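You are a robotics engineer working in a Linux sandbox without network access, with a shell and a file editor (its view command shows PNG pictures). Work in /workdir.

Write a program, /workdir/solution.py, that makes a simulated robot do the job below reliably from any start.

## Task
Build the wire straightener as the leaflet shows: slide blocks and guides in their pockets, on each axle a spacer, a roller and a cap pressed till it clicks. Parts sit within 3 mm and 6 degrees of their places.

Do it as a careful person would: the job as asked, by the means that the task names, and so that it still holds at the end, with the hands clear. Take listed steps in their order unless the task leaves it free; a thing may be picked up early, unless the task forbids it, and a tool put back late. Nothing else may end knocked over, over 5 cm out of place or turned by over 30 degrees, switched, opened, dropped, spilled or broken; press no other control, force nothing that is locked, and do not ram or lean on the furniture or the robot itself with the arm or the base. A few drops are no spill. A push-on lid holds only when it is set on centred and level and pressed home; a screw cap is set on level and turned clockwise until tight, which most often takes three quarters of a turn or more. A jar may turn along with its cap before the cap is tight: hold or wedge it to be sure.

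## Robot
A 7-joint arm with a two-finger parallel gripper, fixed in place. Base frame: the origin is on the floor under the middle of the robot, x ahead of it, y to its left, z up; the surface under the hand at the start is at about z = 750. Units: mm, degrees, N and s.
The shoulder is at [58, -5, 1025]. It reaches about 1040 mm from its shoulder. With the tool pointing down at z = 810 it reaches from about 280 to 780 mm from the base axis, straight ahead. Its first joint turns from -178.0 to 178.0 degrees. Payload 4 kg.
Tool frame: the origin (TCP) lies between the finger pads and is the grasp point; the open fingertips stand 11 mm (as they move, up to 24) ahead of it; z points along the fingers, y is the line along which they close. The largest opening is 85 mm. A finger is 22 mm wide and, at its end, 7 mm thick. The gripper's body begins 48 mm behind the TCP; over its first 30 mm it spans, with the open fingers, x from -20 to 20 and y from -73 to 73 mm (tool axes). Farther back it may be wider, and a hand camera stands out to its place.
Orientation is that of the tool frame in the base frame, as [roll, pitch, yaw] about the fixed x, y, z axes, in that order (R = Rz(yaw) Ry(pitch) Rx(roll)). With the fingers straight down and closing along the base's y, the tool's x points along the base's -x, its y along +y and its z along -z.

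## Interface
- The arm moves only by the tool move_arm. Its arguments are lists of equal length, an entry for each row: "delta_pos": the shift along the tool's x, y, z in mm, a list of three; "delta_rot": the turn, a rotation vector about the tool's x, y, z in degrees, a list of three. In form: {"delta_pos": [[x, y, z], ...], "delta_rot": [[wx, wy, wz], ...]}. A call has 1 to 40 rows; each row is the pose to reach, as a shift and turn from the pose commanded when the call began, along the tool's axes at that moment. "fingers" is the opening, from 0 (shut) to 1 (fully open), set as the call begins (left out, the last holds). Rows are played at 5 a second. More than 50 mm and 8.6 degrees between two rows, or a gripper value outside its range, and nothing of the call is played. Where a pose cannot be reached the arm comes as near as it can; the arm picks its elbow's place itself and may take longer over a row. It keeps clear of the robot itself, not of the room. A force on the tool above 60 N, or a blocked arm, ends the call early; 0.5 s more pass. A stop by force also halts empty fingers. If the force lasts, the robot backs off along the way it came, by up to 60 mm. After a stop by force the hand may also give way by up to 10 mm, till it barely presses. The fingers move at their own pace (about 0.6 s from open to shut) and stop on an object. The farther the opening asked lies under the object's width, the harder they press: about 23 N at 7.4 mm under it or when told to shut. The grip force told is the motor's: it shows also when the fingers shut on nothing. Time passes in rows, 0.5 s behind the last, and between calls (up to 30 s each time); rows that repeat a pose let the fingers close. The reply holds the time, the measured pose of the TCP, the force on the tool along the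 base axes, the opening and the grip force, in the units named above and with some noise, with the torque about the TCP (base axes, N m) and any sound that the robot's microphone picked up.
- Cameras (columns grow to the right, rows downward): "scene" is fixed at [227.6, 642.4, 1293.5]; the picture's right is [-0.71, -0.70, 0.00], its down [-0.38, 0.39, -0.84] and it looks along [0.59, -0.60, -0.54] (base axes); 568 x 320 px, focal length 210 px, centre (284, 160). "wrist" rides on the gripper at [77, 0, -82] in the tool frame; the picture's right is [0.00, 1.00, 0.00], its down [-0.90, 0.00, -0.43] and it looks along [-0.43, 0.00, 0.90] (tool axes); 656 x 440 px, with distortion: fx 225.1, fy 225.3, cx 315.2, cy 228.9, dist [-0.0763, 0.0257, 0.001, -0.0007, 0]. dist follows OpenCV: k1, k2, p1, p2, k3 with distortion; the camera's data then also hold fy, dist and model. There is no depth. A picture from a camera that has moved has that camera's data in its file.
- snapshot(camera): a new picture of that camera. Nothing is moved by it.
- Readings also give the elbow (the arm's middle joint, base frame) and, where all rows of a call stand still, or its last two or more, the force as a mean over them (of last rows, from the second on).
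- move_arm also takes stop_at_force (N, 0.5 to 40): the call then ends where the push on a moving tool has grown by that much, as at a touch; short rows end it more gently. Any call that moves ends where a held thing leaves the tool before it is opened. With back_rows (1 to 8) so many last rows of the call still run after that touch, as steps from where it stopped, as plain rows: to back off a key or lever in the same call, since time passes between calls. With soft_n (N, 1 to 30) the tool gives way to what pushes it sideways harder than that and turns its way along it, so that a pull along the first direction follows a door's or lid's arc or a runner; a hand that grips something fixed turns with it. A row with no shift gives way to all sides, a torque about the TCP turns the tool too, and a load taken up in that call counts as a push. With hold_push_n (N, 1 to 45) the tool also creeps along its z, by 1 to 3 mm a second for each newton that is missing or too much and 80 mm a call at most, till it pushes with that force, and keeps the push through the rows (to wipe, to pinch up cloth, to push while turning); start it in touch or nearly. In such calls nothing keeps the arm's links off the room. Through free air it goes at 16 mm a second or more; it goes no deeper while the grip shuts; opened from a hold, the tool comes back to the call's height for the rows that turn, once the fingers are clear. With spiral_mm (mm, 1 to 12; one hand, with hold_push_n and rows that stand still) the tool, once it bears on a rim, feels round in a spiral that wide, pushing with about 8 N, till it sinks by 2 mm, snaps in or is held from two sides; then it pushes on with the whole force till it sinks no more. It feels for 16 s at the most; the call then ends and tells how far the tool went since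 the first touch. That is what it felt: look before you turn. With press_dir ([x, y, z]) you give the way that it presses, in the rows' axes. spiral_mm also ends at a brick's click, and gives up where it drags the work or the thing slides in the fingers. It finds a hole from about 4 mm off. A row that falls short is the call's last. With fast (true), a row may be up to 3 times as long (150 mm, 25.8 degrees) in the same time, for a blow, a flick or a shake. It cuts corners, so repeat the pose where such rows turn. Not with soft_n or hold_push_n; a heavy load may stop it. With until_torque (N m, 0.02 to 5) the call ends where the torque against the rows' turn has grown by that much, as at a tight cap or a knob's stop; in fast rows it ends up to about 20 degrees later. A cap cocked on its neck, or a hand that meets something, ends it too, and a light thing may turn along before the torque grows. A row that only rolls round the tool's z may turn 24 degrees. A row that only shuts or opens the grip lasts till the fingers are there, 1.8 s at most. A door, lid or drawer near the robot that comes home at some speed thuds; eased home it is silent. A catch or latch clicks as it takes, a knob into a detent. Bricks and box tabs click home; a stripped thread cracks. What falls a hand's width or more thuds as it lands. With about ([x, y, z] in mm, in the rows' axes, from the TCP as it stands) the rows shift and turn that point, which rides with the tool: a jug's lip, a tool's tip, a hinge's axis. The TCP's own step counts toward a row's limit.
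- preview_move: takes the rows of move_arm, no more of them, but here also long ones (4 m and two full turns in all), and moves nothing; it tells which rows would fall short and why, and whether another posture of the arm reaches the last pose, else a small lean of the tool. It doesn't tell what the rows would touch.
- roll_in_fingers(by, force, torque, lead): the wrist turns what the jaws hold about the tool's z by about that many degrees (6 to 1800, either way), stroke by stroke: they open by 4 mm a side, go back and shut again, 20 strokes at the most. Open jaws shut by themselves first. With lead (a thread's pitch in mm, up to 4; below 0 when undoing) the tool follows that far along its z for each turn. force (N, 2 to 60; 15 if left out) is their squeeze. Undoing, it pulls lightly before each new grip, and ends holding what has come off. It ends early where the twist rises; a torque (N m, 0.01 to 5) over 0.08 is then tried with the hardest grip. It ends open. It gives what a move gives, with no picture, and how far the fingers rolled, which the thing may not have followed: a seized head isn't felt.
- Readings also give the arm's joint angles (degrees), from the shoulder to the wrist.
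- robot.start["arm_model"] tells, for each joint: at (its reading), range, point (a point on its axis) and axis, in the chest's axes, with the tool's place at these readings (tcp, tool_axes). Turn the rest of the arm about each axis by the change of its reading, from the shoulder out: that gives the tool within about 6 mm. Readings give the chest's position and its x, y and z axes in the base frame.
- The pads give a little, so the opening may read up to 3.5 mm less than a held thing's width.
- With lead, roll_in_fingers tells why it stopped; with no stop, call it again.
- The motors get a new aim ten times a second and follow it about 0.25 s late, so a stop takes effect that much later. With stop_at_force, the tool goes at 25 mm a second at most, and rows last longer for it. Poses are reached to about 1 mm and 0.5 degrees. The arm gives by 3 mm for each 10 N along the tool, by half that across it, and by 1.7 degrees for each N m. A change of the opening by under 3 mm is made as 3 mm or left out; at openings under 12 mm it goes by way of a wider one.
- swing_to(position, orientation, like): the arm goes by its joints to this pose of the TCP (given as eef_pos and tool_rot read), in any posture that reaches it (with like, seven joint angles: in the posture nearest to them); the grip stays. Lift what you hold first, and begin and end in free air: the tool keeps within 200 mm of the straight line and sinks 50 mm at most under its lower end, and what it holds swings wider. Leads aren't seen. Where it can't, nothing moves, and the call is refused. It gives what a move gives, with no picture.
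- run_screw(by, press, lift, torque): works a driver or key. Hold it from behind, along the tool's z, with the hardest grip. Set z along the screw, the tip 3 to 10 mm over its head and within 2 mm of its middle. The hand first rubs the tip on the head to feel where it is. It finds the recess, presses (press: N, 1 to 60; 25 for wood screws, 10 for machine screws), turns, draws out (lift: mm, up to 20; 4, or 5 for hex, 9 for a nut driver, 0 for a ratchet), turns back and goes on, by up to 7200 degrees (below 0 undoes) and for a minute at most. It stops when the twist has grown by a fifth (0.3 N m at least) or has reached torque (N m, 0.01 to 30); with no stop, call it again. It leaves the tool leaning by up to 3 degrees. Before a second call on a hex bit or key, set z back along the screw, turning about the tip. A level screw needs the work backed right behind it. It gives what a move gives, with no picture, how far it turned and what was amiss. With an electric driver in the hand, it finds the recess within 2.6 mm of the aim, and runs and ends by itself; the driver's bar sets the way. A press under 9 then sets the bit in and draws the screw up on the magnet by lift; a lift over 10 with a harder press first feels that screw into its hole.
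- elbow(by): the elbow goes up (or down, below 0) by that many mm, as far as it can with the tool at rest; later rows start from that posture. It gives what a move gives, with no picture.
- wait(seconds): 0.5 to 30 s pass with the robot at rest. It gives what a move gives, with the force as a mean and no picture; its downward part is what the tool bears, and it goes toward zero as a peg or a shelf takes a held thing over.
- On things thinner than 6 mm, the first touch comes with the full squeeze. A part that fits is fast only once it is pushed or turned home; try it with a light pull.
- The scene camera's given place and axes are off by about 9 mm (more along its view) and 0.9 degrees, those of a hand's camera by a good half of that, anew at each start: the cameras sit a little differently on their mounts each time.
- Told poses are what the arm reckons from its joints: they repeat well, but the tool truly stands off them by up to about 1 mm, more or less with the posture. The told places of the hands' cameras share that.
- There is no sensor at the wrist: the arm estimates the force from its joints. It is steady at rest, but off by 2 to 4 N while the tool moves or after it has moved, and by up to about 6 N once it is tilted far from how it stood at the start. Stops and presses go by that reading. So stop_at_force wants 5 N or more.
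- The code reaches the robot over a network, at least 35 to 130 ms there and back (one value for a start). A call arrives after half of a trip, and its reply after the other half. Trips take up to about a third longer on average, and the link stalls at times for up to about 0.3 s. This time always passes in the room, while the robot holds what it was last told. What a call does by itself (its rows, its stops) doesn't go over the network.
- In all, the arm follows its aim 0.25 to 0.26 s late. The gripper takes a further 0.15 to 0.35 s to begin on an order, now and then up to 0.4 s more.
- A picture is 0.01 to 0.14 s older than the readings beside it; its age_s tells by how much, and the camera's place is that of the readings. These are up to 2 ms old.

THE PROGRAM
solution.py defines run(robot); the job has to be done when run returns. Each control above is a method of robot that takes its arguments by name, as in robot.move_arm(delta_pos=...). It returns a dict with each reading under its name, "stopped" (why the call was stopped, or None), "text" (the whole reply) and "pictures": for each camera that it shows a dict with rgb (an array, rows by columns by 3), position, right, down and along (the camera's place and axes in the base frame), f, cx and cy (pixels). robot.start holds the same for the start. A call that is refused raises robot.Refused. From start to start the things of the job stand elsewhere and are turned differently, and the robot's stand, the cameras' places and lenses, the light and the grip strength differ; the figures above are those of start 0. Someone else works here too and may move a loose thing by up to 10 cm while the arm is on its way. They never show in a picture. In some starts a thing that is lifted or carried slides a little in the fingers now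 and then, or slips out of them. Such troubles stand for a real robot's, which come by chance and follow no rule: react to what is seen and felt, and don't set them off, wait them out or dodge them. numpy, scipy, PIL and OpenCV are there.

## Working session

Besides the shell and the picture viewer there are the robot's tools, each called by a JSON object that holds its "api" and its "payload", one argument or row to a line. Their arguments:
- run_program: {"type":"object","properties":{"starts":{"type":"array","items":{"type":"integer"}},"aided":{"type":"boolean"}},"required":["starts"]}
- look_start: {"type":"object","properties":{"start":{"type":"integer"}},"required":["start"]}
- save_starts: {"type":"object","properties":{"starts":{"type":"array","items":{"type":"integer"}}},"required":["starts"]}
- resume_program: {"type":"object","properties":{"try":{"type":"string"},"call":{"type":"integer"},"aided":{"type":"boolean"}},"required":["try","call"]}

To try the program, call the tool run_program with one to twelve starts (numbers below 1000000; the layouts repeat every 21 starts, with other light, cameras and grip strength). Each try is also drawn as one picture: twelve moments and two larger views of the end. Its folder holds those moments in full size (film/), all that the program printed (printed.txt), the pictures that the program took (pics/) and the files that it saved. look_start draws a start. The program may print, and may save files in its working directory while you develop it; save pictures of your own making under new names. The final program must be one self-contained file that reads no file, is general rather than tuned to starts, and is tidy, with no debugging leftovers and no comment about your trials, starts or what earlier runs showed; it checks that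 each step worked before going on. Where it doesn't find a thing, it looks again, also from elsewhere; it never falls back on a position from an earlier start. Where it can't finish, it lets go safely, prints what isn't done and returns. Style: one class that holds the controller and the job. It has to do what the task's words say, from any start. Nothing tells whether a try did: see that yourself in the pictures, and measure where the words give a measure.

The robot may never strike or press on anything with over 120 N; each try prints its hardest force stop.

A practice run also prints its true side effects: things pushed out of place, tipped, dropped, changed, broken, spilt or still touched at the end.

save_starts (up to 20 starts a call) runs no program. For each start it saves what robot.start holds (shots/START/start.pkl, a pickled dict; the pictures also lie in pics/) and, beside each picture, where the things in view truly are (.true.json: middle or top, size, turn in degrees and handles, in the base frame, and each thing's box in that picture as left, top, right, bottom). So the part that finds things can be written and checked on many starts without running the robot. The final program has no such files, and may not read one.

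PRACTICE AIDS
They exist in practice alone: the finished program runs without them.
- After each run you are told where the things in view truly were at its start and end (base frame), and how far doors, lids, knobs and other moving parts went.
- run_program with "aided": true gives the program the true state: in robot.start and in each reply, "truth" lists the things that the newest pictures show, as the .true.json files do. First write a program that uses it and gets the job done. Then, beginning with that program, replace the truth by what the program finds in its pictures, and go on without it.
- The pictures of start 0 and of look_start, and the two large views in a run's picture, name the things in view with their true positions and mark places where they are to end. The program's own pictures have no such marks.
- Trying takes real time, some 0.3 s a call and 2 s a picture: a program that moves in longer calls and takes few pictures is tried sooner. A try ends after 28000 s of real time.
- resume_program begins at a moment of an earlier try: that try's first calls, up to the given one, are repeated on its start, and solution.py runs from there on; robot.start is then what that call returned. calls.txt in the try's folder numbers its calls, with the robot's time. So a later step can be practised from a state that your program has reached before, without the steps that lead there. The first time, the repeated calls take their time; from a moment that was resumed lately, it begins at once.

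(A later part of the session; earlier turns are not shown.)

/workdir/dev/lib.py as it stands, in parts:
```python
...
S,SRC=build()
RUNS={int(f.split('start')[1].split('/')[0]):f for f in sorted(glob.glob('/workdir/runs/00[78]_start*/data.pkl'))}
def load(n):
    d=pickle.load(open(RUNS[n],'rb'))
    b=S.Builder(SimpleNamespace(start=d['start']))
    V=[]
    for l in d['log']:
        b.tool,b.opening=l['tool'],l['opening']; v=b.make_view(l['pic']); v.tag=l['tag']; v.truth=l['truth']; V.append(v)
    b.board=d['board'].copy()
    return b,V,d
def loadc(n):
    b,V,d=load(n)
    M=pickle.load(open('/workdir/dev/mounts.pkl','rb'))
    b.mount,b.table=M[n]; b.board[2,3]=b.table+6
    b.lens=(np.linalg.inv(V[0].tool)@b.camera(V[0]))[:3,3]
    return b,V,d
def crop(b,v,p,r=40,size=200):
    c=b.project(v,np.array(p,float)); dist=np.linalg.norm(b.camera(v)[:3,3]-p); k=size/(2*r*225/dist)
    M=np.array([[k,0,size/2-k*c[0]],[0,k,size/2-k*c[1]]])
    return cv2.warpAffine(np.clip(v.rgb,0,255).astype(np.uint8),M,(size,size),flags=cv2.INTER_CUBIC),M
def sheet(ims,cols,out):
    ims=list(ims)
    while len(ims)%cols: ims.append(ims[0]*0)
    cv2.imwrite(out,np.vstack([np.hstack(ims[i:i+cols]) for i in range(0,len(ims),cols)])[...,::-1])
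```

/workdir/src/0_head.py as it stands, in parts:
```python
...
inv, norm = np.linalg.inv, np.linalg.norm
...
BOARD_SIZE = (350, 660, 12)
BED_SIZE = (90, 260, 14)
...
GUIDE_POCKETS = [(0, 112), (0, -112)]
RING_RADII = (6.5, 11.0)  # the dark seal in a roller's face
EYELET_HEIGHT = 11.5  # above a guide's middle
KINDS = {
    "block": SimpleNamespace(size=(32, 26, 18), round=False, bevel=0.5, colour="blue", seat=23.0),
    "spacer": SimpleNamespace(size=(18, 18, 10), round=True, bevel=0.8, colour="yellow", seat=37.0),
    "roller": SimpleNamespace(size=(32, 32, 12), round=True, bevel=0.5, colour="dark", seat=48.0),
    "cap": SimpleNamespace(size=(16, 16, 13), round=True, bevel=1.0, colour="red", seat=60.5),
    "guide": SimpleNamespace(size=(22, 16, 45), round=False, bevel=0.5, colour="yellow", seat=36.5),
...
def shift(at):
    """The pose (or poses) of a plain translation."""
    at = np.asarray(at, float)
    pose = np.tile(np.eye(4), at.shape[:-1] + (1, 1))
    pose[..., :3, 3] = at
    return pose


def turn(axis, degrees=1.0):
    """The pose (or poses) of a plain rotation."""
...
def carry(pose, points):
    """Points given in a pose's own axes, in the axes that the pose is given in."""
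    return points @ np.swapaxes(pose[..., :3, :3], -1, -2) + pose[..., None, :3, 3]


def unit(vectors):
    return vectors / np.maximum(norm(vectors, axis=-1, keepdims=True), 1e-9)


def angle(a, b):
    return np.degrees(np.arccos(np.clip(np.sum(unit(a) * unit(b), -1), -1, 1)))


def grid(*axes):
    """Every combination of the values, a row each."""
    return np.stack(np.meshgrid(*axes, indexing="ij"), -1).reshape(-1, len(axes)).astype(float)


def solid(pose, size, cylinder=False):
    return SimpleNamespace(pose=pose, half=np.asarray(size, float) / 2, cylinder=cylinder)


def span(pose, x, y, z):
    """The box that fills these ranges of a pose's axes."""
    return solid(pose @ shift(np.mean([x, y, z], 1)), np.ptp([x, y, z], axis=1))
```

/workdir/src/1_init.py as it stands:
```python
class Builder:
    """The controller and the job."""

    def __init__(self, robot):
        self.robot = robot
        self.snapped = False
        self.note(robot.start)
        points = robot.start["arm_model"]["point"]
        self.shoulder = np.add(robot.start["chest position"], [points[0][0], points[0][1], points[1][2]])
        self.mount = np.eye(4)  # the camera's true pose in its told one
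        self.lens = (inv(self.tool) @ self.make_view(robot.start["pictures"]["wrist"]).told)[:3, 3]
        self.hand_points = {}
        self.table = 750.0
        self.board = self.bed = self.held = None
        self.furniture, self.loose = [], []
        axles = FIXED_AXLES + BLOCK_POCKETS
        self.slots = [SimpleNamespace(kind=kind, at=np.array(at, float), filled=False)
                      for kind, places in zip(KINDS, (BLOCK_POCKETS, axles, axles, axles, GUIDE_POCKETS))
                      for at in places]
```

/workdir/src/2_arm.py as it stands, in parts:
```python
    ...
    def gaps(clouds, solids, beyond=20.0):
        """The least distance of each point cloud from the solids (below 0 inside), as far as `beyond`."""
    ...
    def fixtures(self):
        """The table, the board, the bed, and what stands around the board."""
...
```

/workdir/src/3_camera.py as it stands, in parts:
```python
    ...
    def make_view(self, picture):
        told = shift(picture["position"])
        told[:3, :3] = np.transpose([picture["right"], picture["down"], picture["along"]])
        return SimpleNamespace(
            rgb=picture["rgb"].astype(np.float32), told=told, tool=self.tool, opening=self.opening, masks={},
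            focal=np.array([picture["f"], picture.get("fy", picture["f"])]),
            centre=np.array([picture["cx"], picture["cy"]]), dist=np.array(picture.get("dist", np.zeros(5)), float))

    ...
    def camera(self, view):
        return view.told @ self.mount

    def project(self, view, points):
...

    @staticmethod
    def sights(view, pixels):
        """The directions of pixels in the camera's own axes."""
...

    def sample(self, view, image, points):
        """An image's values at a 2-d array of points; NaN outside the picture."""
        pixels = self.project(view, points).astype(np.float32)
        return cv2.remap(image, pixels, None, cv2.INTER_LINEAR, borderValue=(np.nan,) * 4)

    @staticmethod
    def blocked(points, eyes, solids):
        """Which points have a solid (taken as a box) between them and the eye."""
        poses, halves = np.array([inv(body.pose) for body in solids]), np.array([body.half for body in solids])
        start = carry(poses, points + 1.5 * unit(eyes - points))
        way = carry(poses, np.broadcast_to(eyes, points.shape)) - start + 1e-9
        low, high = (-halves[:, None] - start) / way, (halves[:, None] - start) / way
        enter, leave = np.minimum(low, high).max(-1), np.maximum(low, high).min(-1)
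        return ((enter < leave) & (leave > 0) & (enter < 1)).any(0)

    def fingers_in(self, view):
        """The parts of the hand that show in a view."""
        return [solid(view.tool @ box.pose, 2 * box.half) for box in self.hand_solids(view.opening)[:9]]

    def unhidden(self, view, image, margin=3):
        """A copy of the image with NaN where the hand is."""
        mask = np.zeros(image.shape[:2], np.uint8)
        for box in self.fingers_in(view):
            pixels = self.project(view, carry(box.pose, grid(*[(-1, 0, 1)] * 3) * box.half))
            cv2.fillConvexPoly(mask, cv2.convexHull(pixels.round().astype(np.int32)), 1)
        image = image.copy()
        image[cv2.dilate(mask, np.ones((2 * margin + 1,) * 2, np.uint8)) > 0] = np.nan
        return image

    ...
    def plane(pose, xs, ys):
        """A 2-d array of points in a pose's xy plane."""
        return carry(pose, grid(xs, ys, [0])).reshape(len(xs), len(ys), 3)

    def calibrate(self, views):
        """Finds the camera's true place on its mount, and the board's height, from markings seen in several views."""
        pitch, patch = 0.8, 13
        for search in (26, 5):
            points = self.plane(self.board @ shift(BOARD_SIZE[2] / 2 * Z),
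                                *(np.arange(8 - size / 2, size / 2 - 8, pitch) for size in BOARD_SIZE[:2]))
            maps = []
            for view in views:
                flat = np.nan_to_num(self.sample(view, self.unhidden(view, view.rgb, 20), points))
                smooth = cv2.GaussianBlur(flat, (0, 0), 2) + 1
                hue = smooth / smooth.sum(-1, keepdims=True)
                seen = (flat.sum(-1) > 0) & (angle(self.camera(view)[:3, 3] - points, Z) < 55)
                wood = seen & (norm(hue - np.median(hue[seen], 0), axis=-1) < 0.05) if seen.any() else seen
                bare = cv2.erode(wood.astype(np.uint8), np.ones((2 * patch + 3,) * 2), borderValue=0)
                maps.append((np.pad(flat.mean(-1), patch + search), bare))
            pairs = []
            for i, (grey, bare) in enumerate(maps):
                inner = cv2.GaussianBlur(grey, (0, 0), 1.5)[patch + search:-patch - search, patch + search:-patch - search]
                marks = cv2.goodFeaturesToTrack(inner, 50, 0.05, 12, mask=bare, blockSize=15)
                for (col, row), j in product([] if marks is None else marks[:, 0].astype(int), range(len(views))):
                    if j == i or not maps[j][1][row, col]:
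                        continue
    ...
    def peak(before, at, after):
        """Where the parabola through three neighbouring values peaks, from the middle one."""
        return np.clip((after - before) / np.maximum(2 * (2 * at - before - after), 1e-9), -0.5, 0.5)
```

View /tmp/s.png

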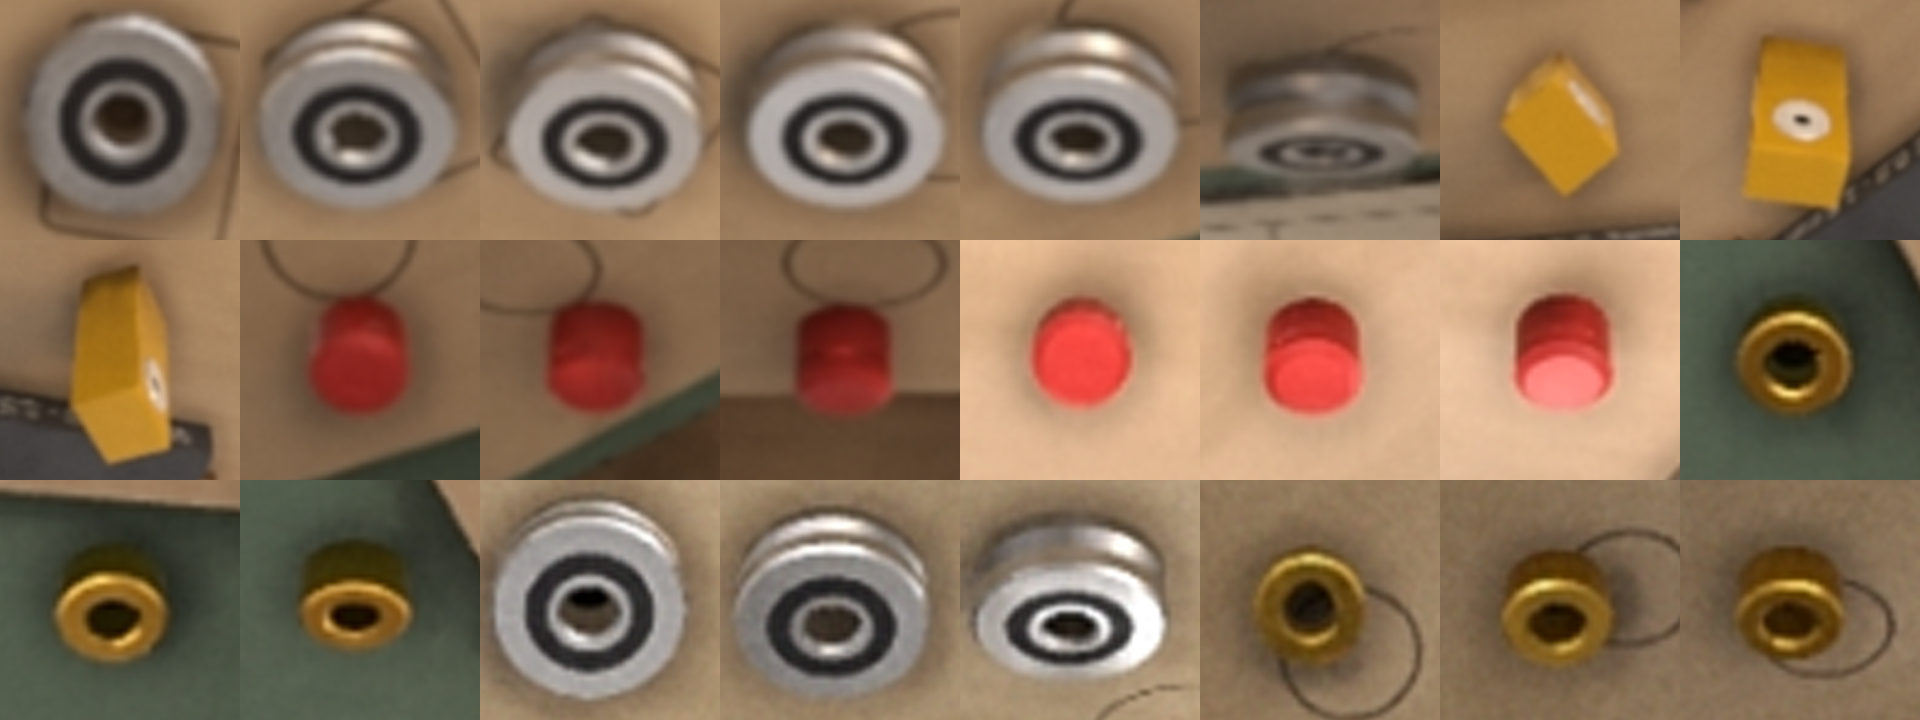

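```bash
cd /workdir && python3 - <<'E'
import re
h=open('src/0_head.py').read()
h=h.replace('''RING_RADII = (6.5, 11.0)  # the dark seal in a roller's face
''','''CARTON_HEIGHT = 110
WOOD = np.array([0.405, 0.333, 0.262])  # the board's shares of red, green and blue in white light
RING_RADII = (6.8, 10.2)  # the dark seal in a roller's face
''')
h=h.replace('''def solid(pose''','''def circle(radius, z, count=24):
    turns = np.arange(count) * 2 * np.pi / count
    return np.c_[radius * np.cos(turns), radius * np.sin(turns), np.full(count, z)]


def ramp(values, zero, one):
    return np.clip((values - zero) / (one - zero), 0, 1)


def solid(pose''')
open('src/0_head.py','w').write(h)

i=open('src/1_init.py').read()
i=i.replace('''        self.hand_points = {}
''','''        self.white = np.ones(3)  # the gains that take out the camera's colour cast
        self.shapes = self.make_shapes()
        self.hand_points = {}
''')
open('src/1_init.py','w').write(i)

c=open('src/3_camera.py').read()
c=c.replace('''rgb=picture["rgb"].astype(np.float32), told=told, tool=self.tool, opening=self.opening, masks={},''','''rgb=cv2.GaussianBlur(picture["rgb"], (0, 0), 0.6), maps={}, told=told, tool=self.tool, opening=self.opening,''')
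a=c.index('    def sample(self'); b=c.index('    @staticmethod\n    def blocked')
c=c[:a]+'''    def layer(self, view, name):
        """The picture itself, or how well each pixel fits a class (0 to 255)."""
        if not view.maps:
            red, green, blue = cv2.split(view.rgb * self.white.astype(np.float32))
            warm, lime = (red - green) / (red + green + blue + 15), (green - blue) / (red + green + blue + 15)
            light = view.rgb.max(-1)
            around = cv2.morphologyEx(light, cv2.MORPH_CLOSE, cv2.getStructuringElement(cv2.MORPH_ELLIPSE, (15, 15)))
            classes = dict(red=ramp(warm - 1.2 * np.maximum(lime, 0), 0.05, 0.2),
                           blue=ramp(-lime - 0.3 * warm, 0.03, 0.12),
                           yellow=ramp(lime - 0.5 * abs(warm), 0.065, 0.125),
                           grey=ramp(np.hypot(warm - 0.02, lime), 0.07, 0.03),
                           brown=ramp(warm, 0, 0.045) * ramp(lime, 0.01, 0.04),
                           dark=ramp(light / (around + 5.0), 0.85, 0.35))
            hand = np.zeros_like(light)
            for box in self.fingers_in(view):
                pixels = self.project(view, carry(box.pose, grid(*[(-1, 0, 1)] * 3) * box.half))
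                cv2.fillConvexPoly(hand, cv2.convexHull(pixels.round().astype(np.int32)), 1)
            classes["clear"] = cv2.dilate(hand, np.ones((13, 13), np.uint8)) == 0
            view.maps = {key: (255 * image).astype(np.uint8) for key, image in classes.items()}
        return view.rgb if name == "rgb" else view.maps[name]

    def read(self, view, name, pixels):
        """A layer's values (0 to 1) at these pixels; 0 outside the picture."""
        flat = pixels.reshape(-1, 2).astype(np.float32)
        rows = np.pad(flat, ((0, 256 - len(flat) % 256), (0, 0))).reshape(-1, 256, 2)
        values = cv2.remap(self.layer(view, name), rows, None, cv2.INTER_LINEAR)
        return values.reshape(-1, *values.shape[2:])[:len(flat)].reshape(pixels.shape[:-1] + values.shape[2:]) / (
            np.float32(255))

    def sample(self, view, name, points):
        return self.read(view, name, self.project(view, points))

'''+c[b:]
a=c.index('    def unhidden('); b=c.index('    @staticmethod\n    def plane')
c=c[:a]+c[b:]
a=c.index('                flat = np.nan_to_num'); b=c.index('                bare = cv2.erode')
c=c[:a]+'''                pixels = self.project(view, points)
                flat, brown, clear = (self.read(view, name, pixels) for name in ("rgb", "brown", "clear"))
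                coloured = np.max([self.read(view, name, pixels) for name in ("red", "yellow")], 0)
                wood = ((cv2.blur(brown, (9, 9)) > 0.6) & (coloured < 0.5) & (clear > 0.99)
                        & (angle(self.camera(view)[:3, 3] - points, Z) < 55))
'''+c[b:]
open('src/3_camera.py','w').write(c)
E
cat > src/4_shapes.py <<'E'

    # ---------------------------------------------------------------- fitting shapes to pictures

    @staticmethod
    def outline(vertices, colour, pitch):
        """Points on the edges of a convex body; each is (place, direction, the two faces' normals, outward)."""
        hull, rows = ConvexHull(vertices), []
        for i, neighbours in enumerate(hull.neighbors):
            for j in neighbours[neighbours > i]:
                one, other = hull.equations[[i, j], :3]
                a, b = vertices[np.intersect1d(hull.simplices[i], hull.simplices[j])]
                count = round(norm(b - a) / pitch + 0.4) if one @ other < 0.9999 else 0
                rows += [(a + (k + 0.5) / count * (b - a), unit(b - a), one, other, one + other) for k in range(count)]
        return colour, np.array(rows)

    def make_shapes(self):
        """The corners and the outlines (by colour class) of the things that are looked for."""
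        def body(size, is_round, bevel):
            half = np.array(size) / 2
            if is_round:
                return np.vstack([circle(radius, side * z) for side in (-1, 1)
                                  for radius, z in ((half[0], half[2] - bevel), (half[0] - bevel, half[2]))])
            return np.vstack([grid(*[(-1, 1)] * 3) * (half - bevel * (1 - axis)) for axis in (X, Y, Z)])

        shapes = {}
        for kind, spec in KINDS.items():
            vertices = body(spec.size, spec.round, spec.bevel)
            colour = "grey" if kind == "roller" else spec.colour
            shapes[kind] = SimpleNamespace(vertices=vertices, outlines=[self.outline(vertices, colour, 2.5)])
        rows = [(point, np.cross(Z, unit(point * [1, 1, 0])), side * Z, 0 * Z, outward * point * [1, 1, 0])
                for side in (-1, 1) for radius, outward in zip(RING_RADII, (-1, 1))
                for point in circle(radius, side * KINDS["roller"].size[2] / 2)]
        shapes["roller"].outlines.append(("dark", np.array(rows)))
        shapes["board"] = SimpleNamespace(outlines=[self.outline(body(BOARD_SIZE, False, 0.3), "brown", 12)])
        shapes["bed"] = SimpleNamespace(
            outlines=[self.outline(body(BED_SIZE, False, 0.5) + BED_SIZE[2] / 2 * Z, "grey", 4)])
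        return shapes

    def edges(self, view, name, pose, reach, hiders):
        """Looks for a shape's outline up to `reach` pixels from where a pose puts it.

        Gives the outline's visible points, the directions across it, how far off the edge was found, how clear it is,
        and the size of a pixel there.
        """
        eye, found = self.camera(view)[:3, 3], []
        steps = np.arange(-2 * round(reach) - 4, 2 * round(reach) + 5) / 2
        for colour, rows in self.shapes[name].outlines:
            rows = rows @ pose[:3, :3].T
            at = rows[:, 0] + pose[:3, 3]
            sight = unit(eye - at)
            one, other = np.einsum("nki,ni->kn", rows[:, 2:4], sight)
            marking = ~rows[:, 3].any(1)
            shown = np.where(marking, one > 0.3, (one > 0) != (other > 0)) & (abs(np.sum(rows[:, 1] * sight, 1)) < 0.9)
            shown[shown] = ~self.blocked(at[shown], eye, hiders)
            rows, at, across = rows[shown], at[shown], unit(np.cross(rows[shown, 1], sight[shown]))
            across *= np.sign(np.sum(across * rows[:, 4], 1))[:, None]
            here = self.project(view, at)
            way = self.project(view, at + across) - here
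            pixels = here[:, None] + steps[:, None] * unit(way)[:, None]
            inside = ((pixels > 1) & (pixels < np.array(view.rgb.shape[1::-1]) - 2)).all((1, 2))
            rgb, member = self.read(view, "rgb", pixels), self.read(view, colour, pixels)
            slope = norm(rgb[:, 4:-2] - rgb[:, 2:-4], axis=-1)
            drop = np.sqrt(member[:, :-6]) * (1 - member[:, 6:]) * (member[:, :-6] > member[:, 6:] + 0.1)
            response = slope * (drop + 0.02) * np.exp(-0.5 * (steps[3:-3] / reach) ** 2)
            each, best = np.arange(len(at)), response[:, 1:-1].argmax(1) + 1
            off = steps[best + 3] + self.peak(*(slope[each, best + k] for k in (-1, 0, 1))) / 2
            pixel = 1 / norm(way, axis=1)
            clear = ramp(drop[each, best], 0, 0.35) * ramp(slope[each, best], 0.005, 0.02)
            found.append([values[inside] for values in (at, across, off * pixel, clear, pixel)])
        return [np.concatenate(values) for values in zip(*found)]

    def fit(self, name, start, views, hiders, plane=None, play=0.5, reaches=(7, 5, 3, 2, 2), firm=None):
        """Fits a shape's outline to the views; gives its pose and the share of the outline that doesn't match.

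        With a plane's normal the shape stays on that plane, within `play`. Each view may be off a little by itself.
        """
        loose, flat = np.eye(3), np.outer(plane, plane) if plane is not None else np.zeros((3, 3))
        prior = np.eye(6 + 3 * len(views)) / (0.6 if len(views) > 1 else 0.01) ** 2
        prior[:3, :3] = loose / 20 ** 2 + flat / play ** 2 + (0 if firm is None else firm)
        prior[3:6, 3:6] = loose / 0.7 ** 2 + (loose - flat) * flat.trace() / (0.01 * play) ** 2
        hiders = [hiders + self.fingers_in(view) for view in views]
        state, pose = np.zeros(len(prior)), start
        for reach in reaches:
            rows, data = [], []
            for k, view in enumerate(views):
                own = slice(6 + 3 * k, 9 + 3 * k)
                at, across, *found = self.edges(view, name, shift(state[own]) @ pose, reach, hiders[k])
                rows.append(np.zeros((len(at), len(prior))))
                rows[-1][:, :6] = np.c_[across, np.cross(at - pose[:3, 3], across)]
                rows[-1][:, own] = across
                data.append(found)
            rows, (off, clear, pixel) = np.vstack(rows), np.hstack(data)
            if clear.sum() < 6:
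                return start, 1.0
            change = 0 * state
            for scale in (reach, reach / 2, reach / 4):
                weights = clear / pixel ** 2 / (1 + ((off - rows @ change) / (pixel * scale)) ** 2) ** 2
                change = np.linalg.solve(rows.T * weights @ rows + prior, rows.T @ (weights * off) - prior @ state)
            state += change
            pose = shift(state[:3] + start[:3, 3]) @ turn(np.degrees(state[3:6])) @ shift(-start[:3, 3]) @ start
        return pose, 1 - np.mean(clear * np.exp(-0.5 * ((off - rows @ change) / (0.5 * pixel + 0.2)) ** 2))
E
cat > src/5_find.py <<'E'

    # ---------------------------------------------------------------- finding things

    def ground(self, points):
        """The height of the table, the board or the bed under these points."""
        heights = np.full(points.shape[:-1], self.table)
        for pose, size in ((self.board, BOARD_SIZE), (self.bed, BED_SIZE)):
            local = (points[..., :2] - pose[:2, 3]) @ pose[:2, :2]
            heights += size[2] * (abs(local) < np.array(size[:2]) / 2).all(-1)
        return heights

    def match(self, image, size, pitch, yaws):
        """Where a rectangle best covers the image's 1s amid -1s: its middle in cells, its yaw and the match's quality."""
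        half = int(np.hypot(*size[:2]) / 2 / pitch) + 10
        cells = grid(*[np.arange(-half, half + 1) * pitch] * 2)
        results = []
        for yaw in yaws:
            out = (abs(cells @ turn(Z, yaw)[:2, :2]) - np.array(size[:2]) / 2).max(1).reshape(2 * half + 1, -1)
            kernel = (out < 0) / np.sum(out < 0) - ((out > 0) & (out < 20)) / np.sum((out > 0) & (out < 20))
            _, best, _, (col, row) = cv2.minMaxLoc(cv2.filter2D(image, -1, kernel / 2, borderType=cv2.BORDER_CONSTANT))
            results.append((best, yaw, row, col))
        return max(results)

    def votes(self, views, colour, points):
        """The mean of a class over the views that show each point, and how many they are."""
        total, count = np.zeros((2,) + points.shape[:-1], np.float32)
        walls = self.furniture + [solid(self.board, BOARD_SIZE), solid(self.bed @ shift(BED_SIZE[2] / 2 * Z), BED_SIZE)]
        for view in views:
            pixels, eye = self.project(view, points), self.camera(view)[:3, 3]
            value = self.read(view, colour, pixels)
            seen = (self.read(view, "clear", pixels) > 0.99) & (norm(points - eye, axis=-1) < 440)
            missed = seen & (value < 0.3)
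            seen[missed] = ~self.blocked(points[missed], eye, walls)
            total += seen * value
            count += seen
        return total / np.maximum(count, 2), count

    def spots(self, views, middle, half):
        """Places where the views agree on a part's colour, the likeliest first: (colour, point)."""
        pitch, found = 2.5, []
        points = self.plane(shift(middle), *(np.arange(-reach, reach, pitch) for reach in half))
        for colour, height, blur, least in (("blue", 8, 5, 0.45), ("red", 6, 3, 0.4), ("yellow", 6, 3.5, 0.35),
                                            ("dark", 11, 5, 0.2)):
            points[..., 2] = self.ground(points) + height
            share = cv2.GaussianBlur(self.votes(views, colour, points)[0], (0, 0), blur / pitch)
            tops = (share > least) & (share == cv2.dilate(share, np.ones((9, 9), np.uint8)))
            found += [(colour, point) for point in points[tops][np.argsort(-share[tops])]]
        return found

    def guesses(self, kind, point, views):
        """Rough poses of a part near a point, resting on the ground: the best for each way it may stand, lie or lean."""
        spec, pitch = KINDS[kind], 1.5
        far = 9 + norm(spec.size) / 4
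        half = int((far + norm(spec.size) / 2) / pitch) + 2
        cells = self.plane(shift(point), *[np.arange(-half, half + 1) * pitch] * 2)
        floor = self.ground(cells)
        levels = floor.min() + pitch * np.arange(int((np.ptp(floor) + norm(spec.size)) / pitch) + 2)
        volume = self.votes(views, spec.colour, cells[:, :, None] * [1, 1, 0] + levels[:, None] * Z)[0]
        if spec.round:
            hull = np.vstack([circle(spec.size[0] / 2, side * spec.size[2] / 2, 12) for side in (-1, 1)])
            hull = np.vstack([hull, hull[12:] * [1, 1, 0], hull * [0.5, 0.5, 1]])
        else:
            hull = grid(*[(-1, 0, 1)] * 3) * np.array(spec.size) / 2
        probes, weights = hull[:36] * (1 - 2.5 / np.array(spec.size)), np.ones(len(hull[:36]))
        if kind == "roller":
            probes = np.vstack([circle(radius, spec.size[2] / 2, 12) for radius in (np.mean(RING_RADII), 13)])
            weights = np.repeat([1, -1], 12)
        steps = half + grid(*[np.arange(-int(far / pitch), int(far / pitch) + 1)] * 2)
        spins = [0] if spec.round else np.arange(0, 180, 30)
        families = [turn(Z, [0] if spec.round else np.arange(0, 180, 15))]
        families += [(turn(Z, np.arange(0, 360 if kind == "roller" else 180, 15))[:, None] @ turn(Y, 90)
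                      @ turn(Z, [0] if spec.round else [0, 90])).reshape(-1, 4, 4)]
        families += [(turn(Z, np.arange(0, 360, 30))[:, None] @ turn(Y, tilt) @ turn(Z, spins)).reshape(-1, 4, 4)
                     for tilt in (28, 50, 72)]
        found = []
        for turns in families:
            def cells_of(points):
                places = np.rint(steps[:, None] + points[:, None, :, :2] / pitch).astype(int)
                return places[..., 0], places[..., 1]

            outer, inner = carry(turns, hull), carry(turns, probes)
            heights = (floor[cells_of(outer)] - outer[:, None, :, 2]).max(-1)
            layers = np.rint((heights[..., None] + inner[:, None, :, 2] - levels[0]) / pitch).astype(int)
            scores = volume[(*cells_of(inner), np.clip(layers, 0, len(levels) - 1))] @ weights / np.sum(weights > 0)
            scores -= 0.002 * norm(steps - half, axis=1)
            i, j = np.unravel_index(scores.argmax(), scores.shape)
            found.append((scores[i, j], shift([*cells[tuple(steps[j].astype(int))][:2], heights[i, j]]) @ turns[i]))
        return found

    def identify(self, colour, point, views, others):
        """The part that best explains a spot of colour."""
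        views = sorted((view for view in views if self.sample(view, "clear", point[None])[0] > 0.99),
                       key=lambda view: norm(self.camera(view)[:3, 3] - point))[:4]
        hiders = [body for body in self.fixtures() + others if self.gaps(point[None, None], [body], 50)[0] < 50]
        found = []
        for kind in (kind for kind, spec in KINDS.items() if spec.colour == colour):
            guesses = self.guesses(kind, point, views)
            for family, (score, pose) in enumerate(guesses):
                if score > max(0.7 * max(score for score, _ in guesses), 0.15 if kind == "roller" else 0.45):
                    pose, misfit = self.fit(kind, pose, views, hiders, Z if family < 2 else None)
                    found.append(SimpleNamespace(kind=kind, pose=pose, misfit=misfit + 0.05 * (family > 1),
                                                 family=family, score=score))
        self.last = found
        return min(found, key=lambda part: part.misfit, default=None)
E
cat > /tmp/t6.py <<'E'
import sys; sys.path.insert(0,'/workdir/dev')
from lib import *
import time
M={}
for n in sorted(RUNS):
    b,V,d=load(n)
    sv=[v for v in V if v.tag=='survey']
    pts=b.plane(b.board@S.shift([0,0,6]),np.arange(-150,151,10),np.arange(-300,301,10))
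    c=b.sample(V[0],'rgb',pts)[b.sample(V[0],'clear',pts)>.99]; b.white=S.WOOD/np.median(c/c.sum(1,keepdims=True),0)
    for v in V: v.maps={}
    t=time.time(); ok=b.calibrate(sv[2:9]); t1=time.time()
    B=[t for t in d['truth'] if 'kit board' in t['name']][0]['centre']
    b.board,m=b.fit('board',b.board,sv,[],S.Z,0.1,(16,10,5,3,2,2))
    bed,m2=b.fit('bed',b.board@S.shift([100,0,6]),sv,[],S.Z,0.1)
    print(n,ok,b.mount[:3,3].round(2),round(b.table,2),'board',(b.board[:3,3]-B).round(1),round(np.degrees(b.board[1,0]),2),round(m,2),'bed',(bed[:3,3]-B).round(1),round(np.degrees(bed[1,0]),2),round(m2,2),round(t1-t,1),round(time.time()-t1,1))
    M[n]=(b.mount,b.table,b.white,b.board,bed)
pickle.dump(M,open('/workdir/dev/mounts.pkl','wb'))
E
python3 - <<'E'
s=open('/workdir/dev/lib.py').read()
s=s.replace("b.mount,b.table=M[n]; b.board[2,3]=b.table+6","b.mount,b.table,b.white,b.board,b.bed=M[n]; b.furniture=[S.span(b.board,(-135,85),(390,630),(-6,104))]")
open('/workdir/dev/lib.py','w').write(s)
s=open('/workdir/src/3_camera.py').read()
s=s.replace('''        poses, halves = np.array([inv''','''        if not solids:
            return np.zeros(len(points), bool)
        poses, halves = np.array([inv''')
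s=s.replace('''        for search in (26, 5):
''','''        for search in (26, 5):
''')
open('/workdir/src/3_camera.py','w').write(s)
E
python3 /tmp/t6.py | grep -v calibrated
```

```text
1 True [ 3.99 -4.64 -0.51] 749.99 board [ 0.4  0.8 -3.1] -0.09 0.18 bed [100.8   0.7   2.9] -0.07 0.34 1.1 0.2
2 True [ 5.48  1.62 -0.17] 750.84 board [-1.4  0.5 -2.3] 0.0 0.2 bed [99.5  0.4  3.6] -0.19 0.47 0.9 0.2
3 True [ -0.34   6.54 -10.07] 751.15 board [ 0.3  0.7 -1.9] -0.02 0.13 bed [101.2   0.8   4. ] -0.3 0.54 1.0 0.2
5 True [ 2.71 -0.6  -2.51] 751.01 board [ 0.3  0.9 -2.2] -0.06 0.18 bed [101.4   0.7   3.7] -0.48 0.56 1.1 0.2
6 True [ 0.06 -0.3   8.05] 750.19 board [ 1.  -1.2 -2.9] 0.05 0.23 bed [102.   -1.    2.9] 0.15 0.46 0.9 0.2
7 True [ 5.29 -2.24 15.85] 750.92 board [-0.4  0.3 -2. ] -0.06 0.26 bed [100.2   0.6   4. ] 0.09 0.47 1.0 0.2
8 True [2.53 4.57 5.  ] 749.97 board [ 0.7  0.4 -3.2] 0.06 0.17 bed [1.067e+02 1.000e-01 2.800e+00] 0.0 0.61 0.9 0.2
10 True [ -1.17  -1.96 -13.45] 750.27 board [-1.4 -0.5 -2.9] -0.04 0.19 bed [100.   -0.5   3. ] -0.32 0.47 1.0 0.2
11 True [ 3.28  6.36 -5.34] 749.46 board [ 0.5 -0.2 -3.7] -0.11 0.16 bed [1.049e+02 1.000e-01 2.100e+00] -0.07 0.67 1.0 0.2
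12 True [-2.38  0.91 -4.52] 751.0 board [ 0.  -1.5 -2.1] -0.01 0.18 bed [100.8  -1.9   3.8] -0.13 0.47 0.9 0.2
13 True [-4.34  3.11  0.77] 750.01 board [ 1.6 -0.1 -3.1] 0.05 0.24 bed [103.   -0.2   2.7] 0.11 0.54 0.9 0.2
14 True [  1.58   6.96 -12.08] 750.5 board [ 1.4  0.1 -2.5] -0.0 0.21 bed [1.024e+02 1.000e-01 3.400e+00] -0.08 0.45 1.0 0.2
15 True [4.95 0.18 0.27] 750.26 board [-2.1  0.5 -2.8] 0.02 0.15 bed [98.9  0.3  3. ] -0.08 0.5 1.0 0.2
17 True [ 0.66  0.84 -2.15] 750.36 board [ 0.6 -0.8 -2.8] 0.04 0.19 bed [101.2  -0.8   3. ] 0.08 0.42 0.9 0.2/workdir/solution.py:574: RuntimeWarning: divide by zero encountered in divide
```

```bash
cd /workdir && cat >> dev/lib.py <<'E'
def draw(b,v,name,pose,r=40,size=240,hiders=(),at=None):
    im,M=crop(b,v,pose[:3,3] if at is None else at,r,size); im=im.copy()
    a,ac,off,clear,px=b.edges(v,name,pose,2,list(hiders)+b.fingers_in(v))
    for p,q,c in zip(b.project(v,a),b.project(v,a+ac*off[:,None]),clear):
        p=M@np.r_[p,1]; q=M@np.r_[q,1]
        if c>.3: cv2.line(im,tuple(p.round().astype(int)),tuple(q.round().astype(int)),(255,0,255),1)
        cv2.circle(im,tuple(p.round().astype(int)),1,(0,255,0) if c>.5 else (255,0,0),-1)
    return im
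E
cat > /tmp/t7.py <<'E'
import sys; sys.path.insert(0,'/workdir/dev')
from lib import *
ims=[]
for n,ks in ((8,(3,4,6,9)),(11,(3,7,9,12)),(1,(3,6,9,12))):
    b,V,d=loadc(n)
    for k in ks: ims.append(draw(b,V[k],'bed',b.board@S.shift([100,0,6]),150,640)[100:540])
sheet(ims,3,'/tmp/s.png')
E
python3 /tmp/t7.py
```

```text
(no output)
```

View /tmp/s.png

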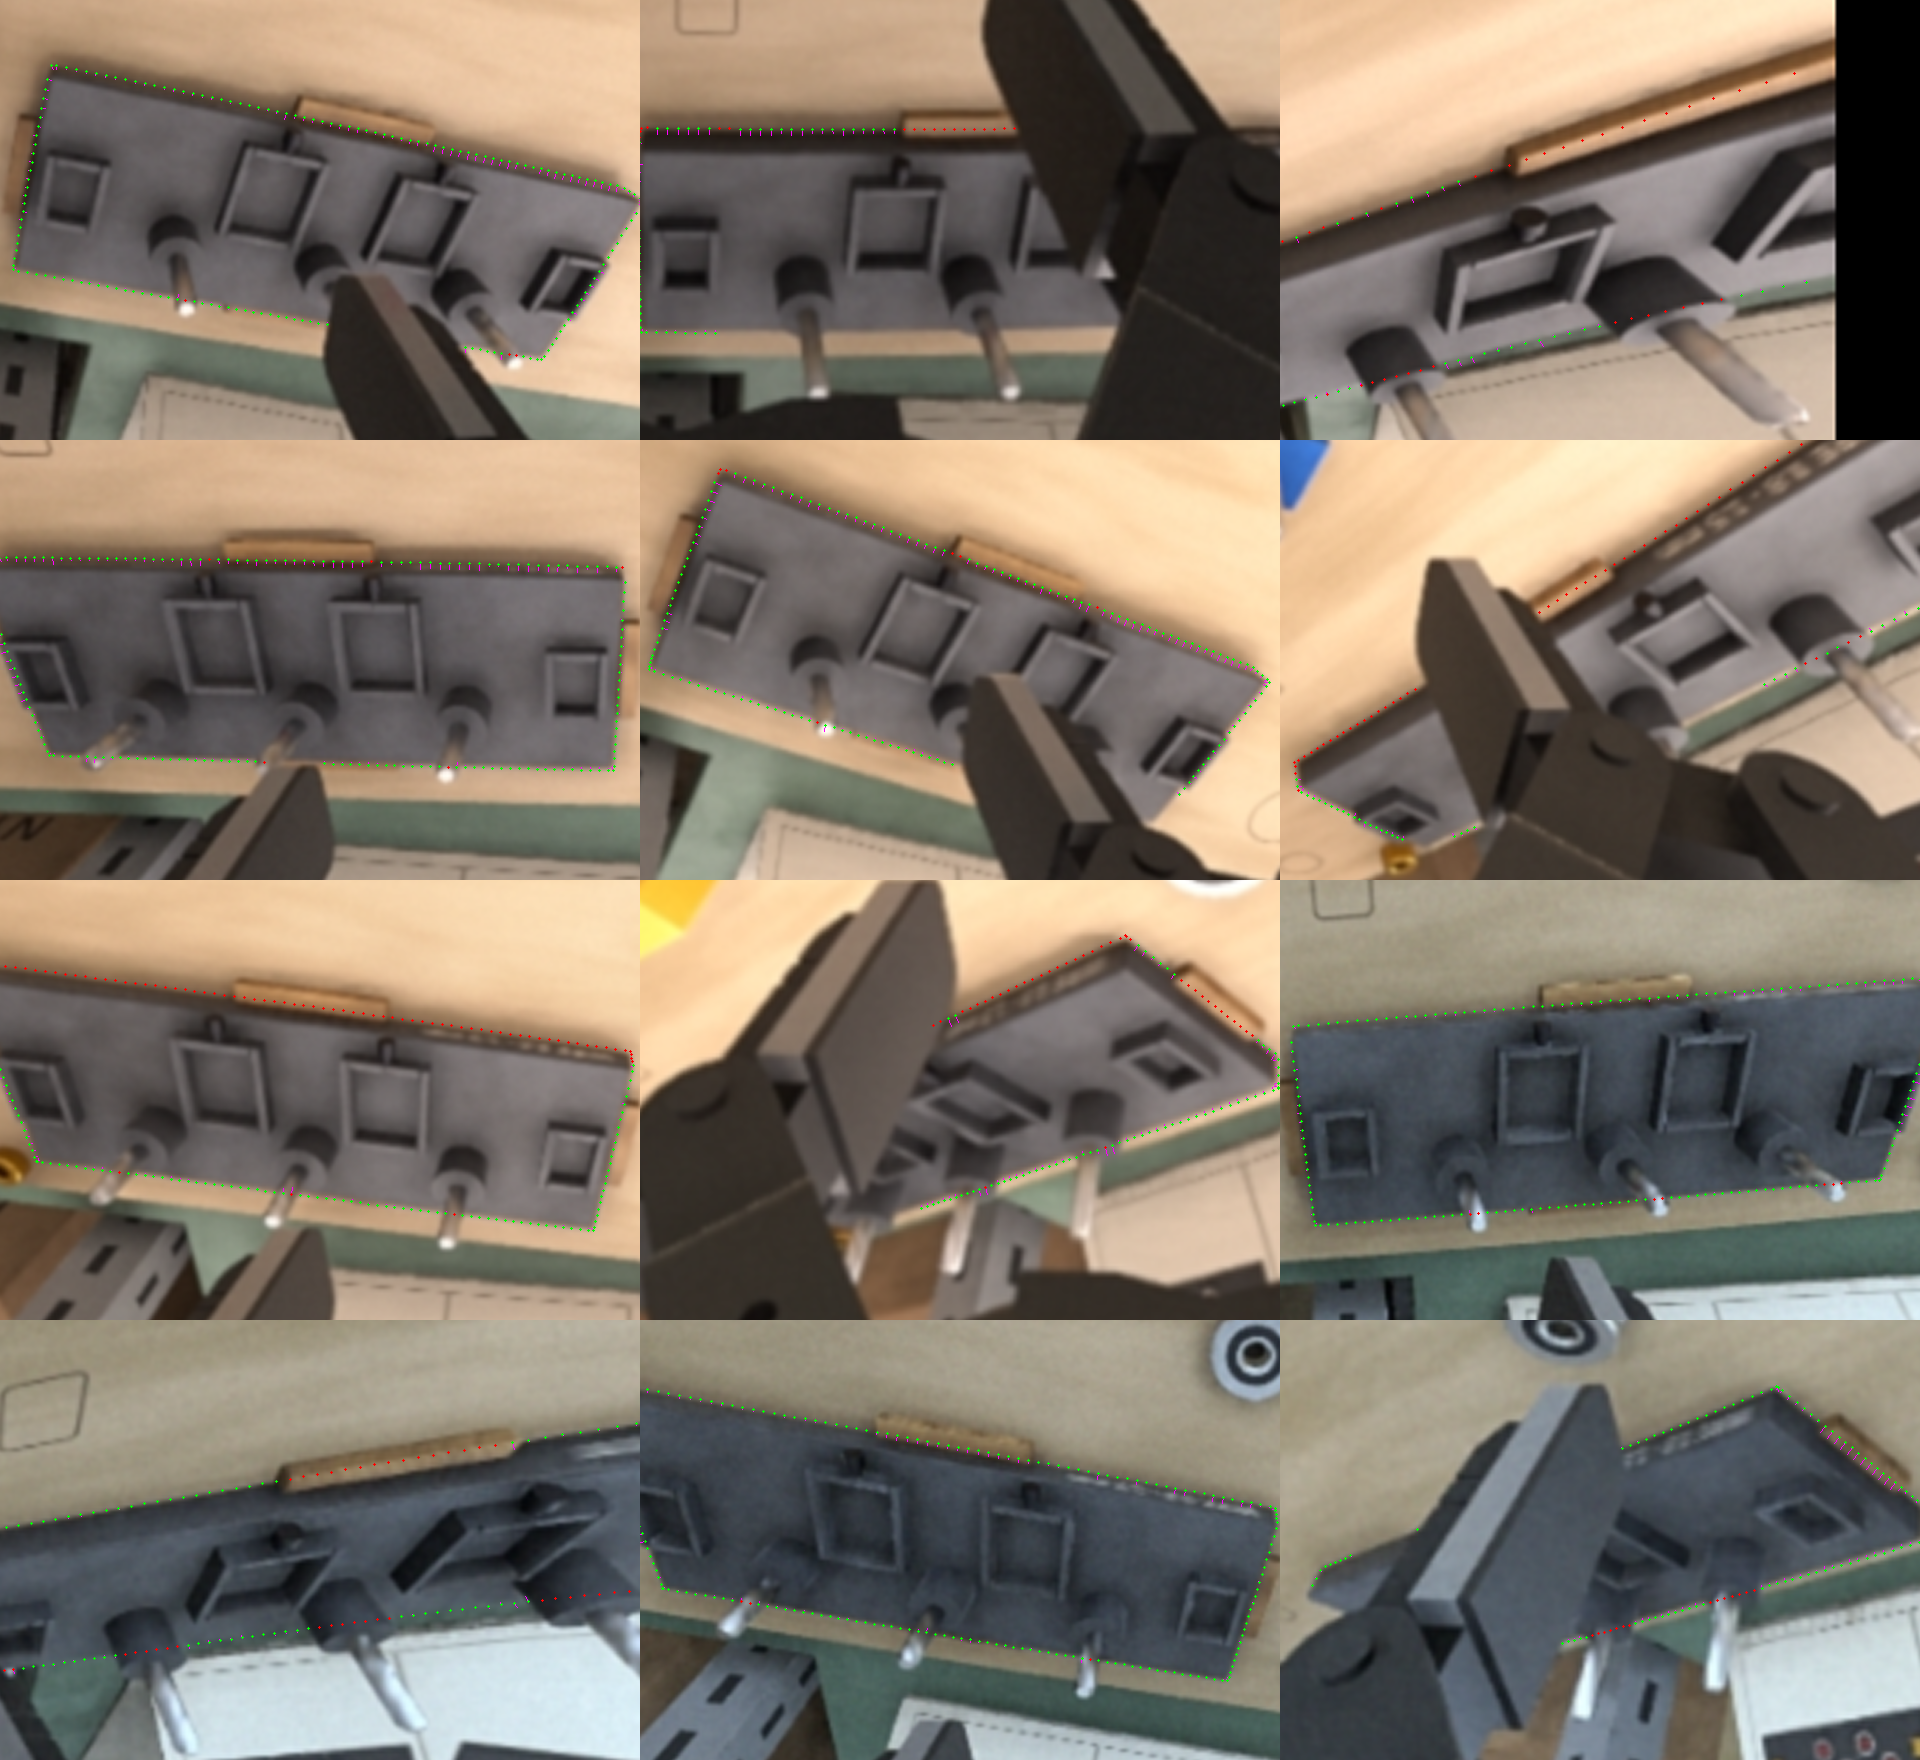

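```bash
cd /workdir && python3 - <<'E'
s=open('/workdir/src/3_camera.py').read()
s=s.replace('''            hand = np.zeros_like(light)
''','''            wood = np.percentile(light, 70)
            classes["iron"] = np.maximum(classes["grey"], ramp(light / wood, 0.6, 0.4) * (warm > 0))
            hand = np.zeros_like(light)
''')
open('/workdir/src/3_camera.py','w').write(s)
s=open('/workdir/src/4_shapes.py').read()
s=s.replace('''BED_SIZE[2] / 2 * Z, "grey", 4)''','''BED_SIZE[2] / 2 * Z, "iron", 4)''')
s=s.replace("pixel = 1 / norm(way, axis=1)","pixel = 1 / (norm(way, axis=1) + 1e-6)")
open('/workdir/src/4_shapes.py','w').write(s)
s=open('/tmp/t6.py').read()
s=s.replace("    bed,m2=b.fit('bed',b.board@S.shift([100,0,6]),sv,[],S.Z,0.1)","    b.bed=b.board@S.shift([100,0,6]); H=b.fixtures()[3:]\n    bed,m2=b.fit('bed',b.bed,sv,H,S.Z,0.1)\n    each=[b.fit('bed',b.bed,[v],H,S.Z,0.1) for v in sv]; print('    ',[(S.inv(b.bed)@p)[:2,3].round(1).tolist() for p,m in each if m<.35])")
s=s.replace("(bed[:3,3]-B)","(S.inv(b.board)@bed)[:3,3]")
open('/tmp/t6.py','w').write(s)
E
python3 /tmp/t6.py | grep -v calibrated
```

```text
     [[-0.3, 0.5], [0.9, 1.3], [0.3, -0.5], [0.2, -0.4], [-0.6, 0.3], [0.5, 0.8], [0.8, -0.2], [0.3, 0.0], [0.4, -0.1], [-0.4, -0.8], [-0.2, 0.4], [-0.3, -1.3]]
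1 True [ 3.99 -4.64 -0.51] 749.99 board [ 0.4  0.8 -3.1] -0.09 0.18 bed [100.4   0.    5.9] -0.05 0.17 1.0 0.3
     [[-0.5, 0.6], [-1.1, -1.1], [-0.5, 0.1], [0.4, 0.6], [1.2, 0.2], [-0.1, 0.0], [0.3, -0.1], [-1.0, -0.4], [-1.6, -0.9]]
2 True [ 5.48  1.62 -0.17] 750.84 board [-1.4  0.5 -2.3] 0.0 0.2 bed [100.4  -0.    5.9] 0.08 0.27 1.0 0.3
     [[-0.3, 0.4], [0.0, -0.7], [0.2, -0.6], [1.4, 0.4], [0.4, 0.1], [-0.8, 0.2], [-0.6, 2.7], [-0.6, -0.1]]
3 True [ -0.34   6.54 -10.07] 751.15 board [ 0.3  0.7 -1.9] -0.02 0.13 bed [1.001e+02 1.000e-01 5.900e+00] 0.01 0.26 1.0 0.3
     [[-0.3, 0.8], [0.1, -0.6], [-0.3, 0.3], [0.8, 0.3], [-0.7, 0.1], [-1.0, 0.4], [-0.9, -0.0], [-3.4, 0.2], [-2.0, -0.8]]
5 True [ 2.71 -0.6  -2.51] 751.01 board [ 0.3  0.9 -2.2] -0.06 0.18 bed [99.9 -0.1  5.9] -0.04 0.25 1.1 0.4
     [[-2.0, -2.9], [-0.8, 0.9], [0.3, -0.1], [-1.1, -1.3], [-0.7, 0.6], [0.6, 0.8], [0.9, -0.1], [-0.8, -0.0], [-0.2, 0.0], [1.4, -0.5], [-0.1, 2.0], [1.0, -0.8]]
6 True [ 0.06 -0.3   8.05] 750.19 board [ 1.  -1.2 -2.9] 0.05 0.23 bed [100.6   0.2   5.9] 0.14 0.19 0.9 0.3
     [[1.2, 0.4], [-0.3, -0.1], [-0.8, 0.5], [-2.0, 0.6], [-3.7, 0.1]]
7 True [ 5.29 -2.24 15.85] 750.92 board [-0.4  0.3 -2. ] -0.06 0.26 bed [1.002e+02 1.000e-01 5.900e+00] 0.07 0.3 1.0 0.3
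     [[-0.2, 1.0], [0.0, 0.8], [-0.4, -1.0], [0.0, -0.8], [0.5, -0.7], [0.1, 0.3], [-0.6, 0.7], [0.2, -1.1], [-1.7, -0.4], [-0.6, -1.3]]
8 True [2.53 4.57 5.  ] 749.97 board [ 0.8  0.4 -3.2] 0.06 0.17 bed [100.   -0.2   5.9] 0.17 0.22 1.0 0.3
     [[-0.2, 0.2], [0.3, -0.7], [-1.3, 0.2], [0.4, 0.6], [0.7, -0.1], [0.1, 0.2], [-0.2, -0.1], [-0.5, -0.4], [0.4, 1.4], [-1.0, -0.6]]
10 True [ -1.17  -1.96 -13.45] 750.27 board [-1.4 -0.5 -2.9] -0.04 0.19 bed [100.3   0.    5.9] 0.02 0.26 1.0 0.3
     [[0.2, -1.0], [-0.1, 0.7], [0.8, -0.5], [0.4, -0.3], [0.4, 0.2], [1.0, 0.1], [5.2, 1.0], [-1.1, -0.6]]
11 True [ 3.28  6.36 -5.34] 749.46 board [ 0.5 -0.2 -3.7] -0.11 0.16 bed [100.5  -0.    5.8] -0.14 0.26 1.0 0.3
     [[0.5, 0.6], [0.0, -1.5], [-0.2, 0.0], [0.2, -0.1], [0.6, -0.5], [0.8, -0.4], [-0.3, -0.4], [-2.2, 3.0], [0.5, -1.2]]
12 True [-2.38  0.91 -4.52] 751.0 board [ 0.  -1.5 -2.1] -0.01 0.18 bed [100.5  -0.2   5.9] -0.06 0.31 1.0 0.3
     [[-0.6, 1.1], [-0.7, 0.3], [-0.6, -0.7], [-0.1, -1.0], [-0.8, 0.3], [0.2, 0.2], [0.8, -0.4], [0.2, 0.6], [-0.2, 0.0], [1.6, -1.2], [0.3, 1.2], [1.8, -1.1]]
13 True [-4.34  3.11  0.77] 750.01 board [ 1.6 -0.1 -3.1] 0.05 0.24 bed [1.004e+02 1.000e-01 5.900e+00] 0.16 0.17 0.9 0.3
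     [[-0.3, 0.6], [1.6, -1.2], [0.5, 0.4], [1.1, -0.3], [-0.5, -0.8], [0.3, 0.3], [-0.5, 0.0], [-0.7, -1.0]]
14 True [  1.58   6.96 -12.08] 750.5 board [ 1.3  0.1 -2.5] -0.0 0.2 bed [100.7   0.    5.9] 0.02 0.27 1.0 0.3
     [[1.3, 1.4], [-0.8, -0.7], [0.2, -0.5], [0.8, -1.3], [0.2, 0.6], [0.3, 0.8], [-0.6, -0.7], [-1.1, -0.4], [-1.8, -1.1]]
15 True [4.95 0.18 0.27] 750.26 board [-2.1  0.5 -2.8] 0.02 0.15 bed [ 1.004e+02 -1.000e-01  5.900e+00] 0.04 0.28 1.0 0.3
     [[-0.8, 0.6], [-0.1, 0.7], [-0.3, -0.9], [0.2, -0.5], [-0.3, 0.4], [0.6, 0.3], [0.8, -0.4], [0.3, -0.1], [-0.2, -0.3], [-0.0, -1.0], [-0.2, 1.3], [-1.8, -0.4]]
17 True [ 0.66  0.84 -2.15] 750.36 board [ 0.6 -0.8 -2.8] 0.04 0.19 bed [ 1.002e+02 -1.000e-01  5.900e+00] 0.11 0.17 0.9 0.3
```

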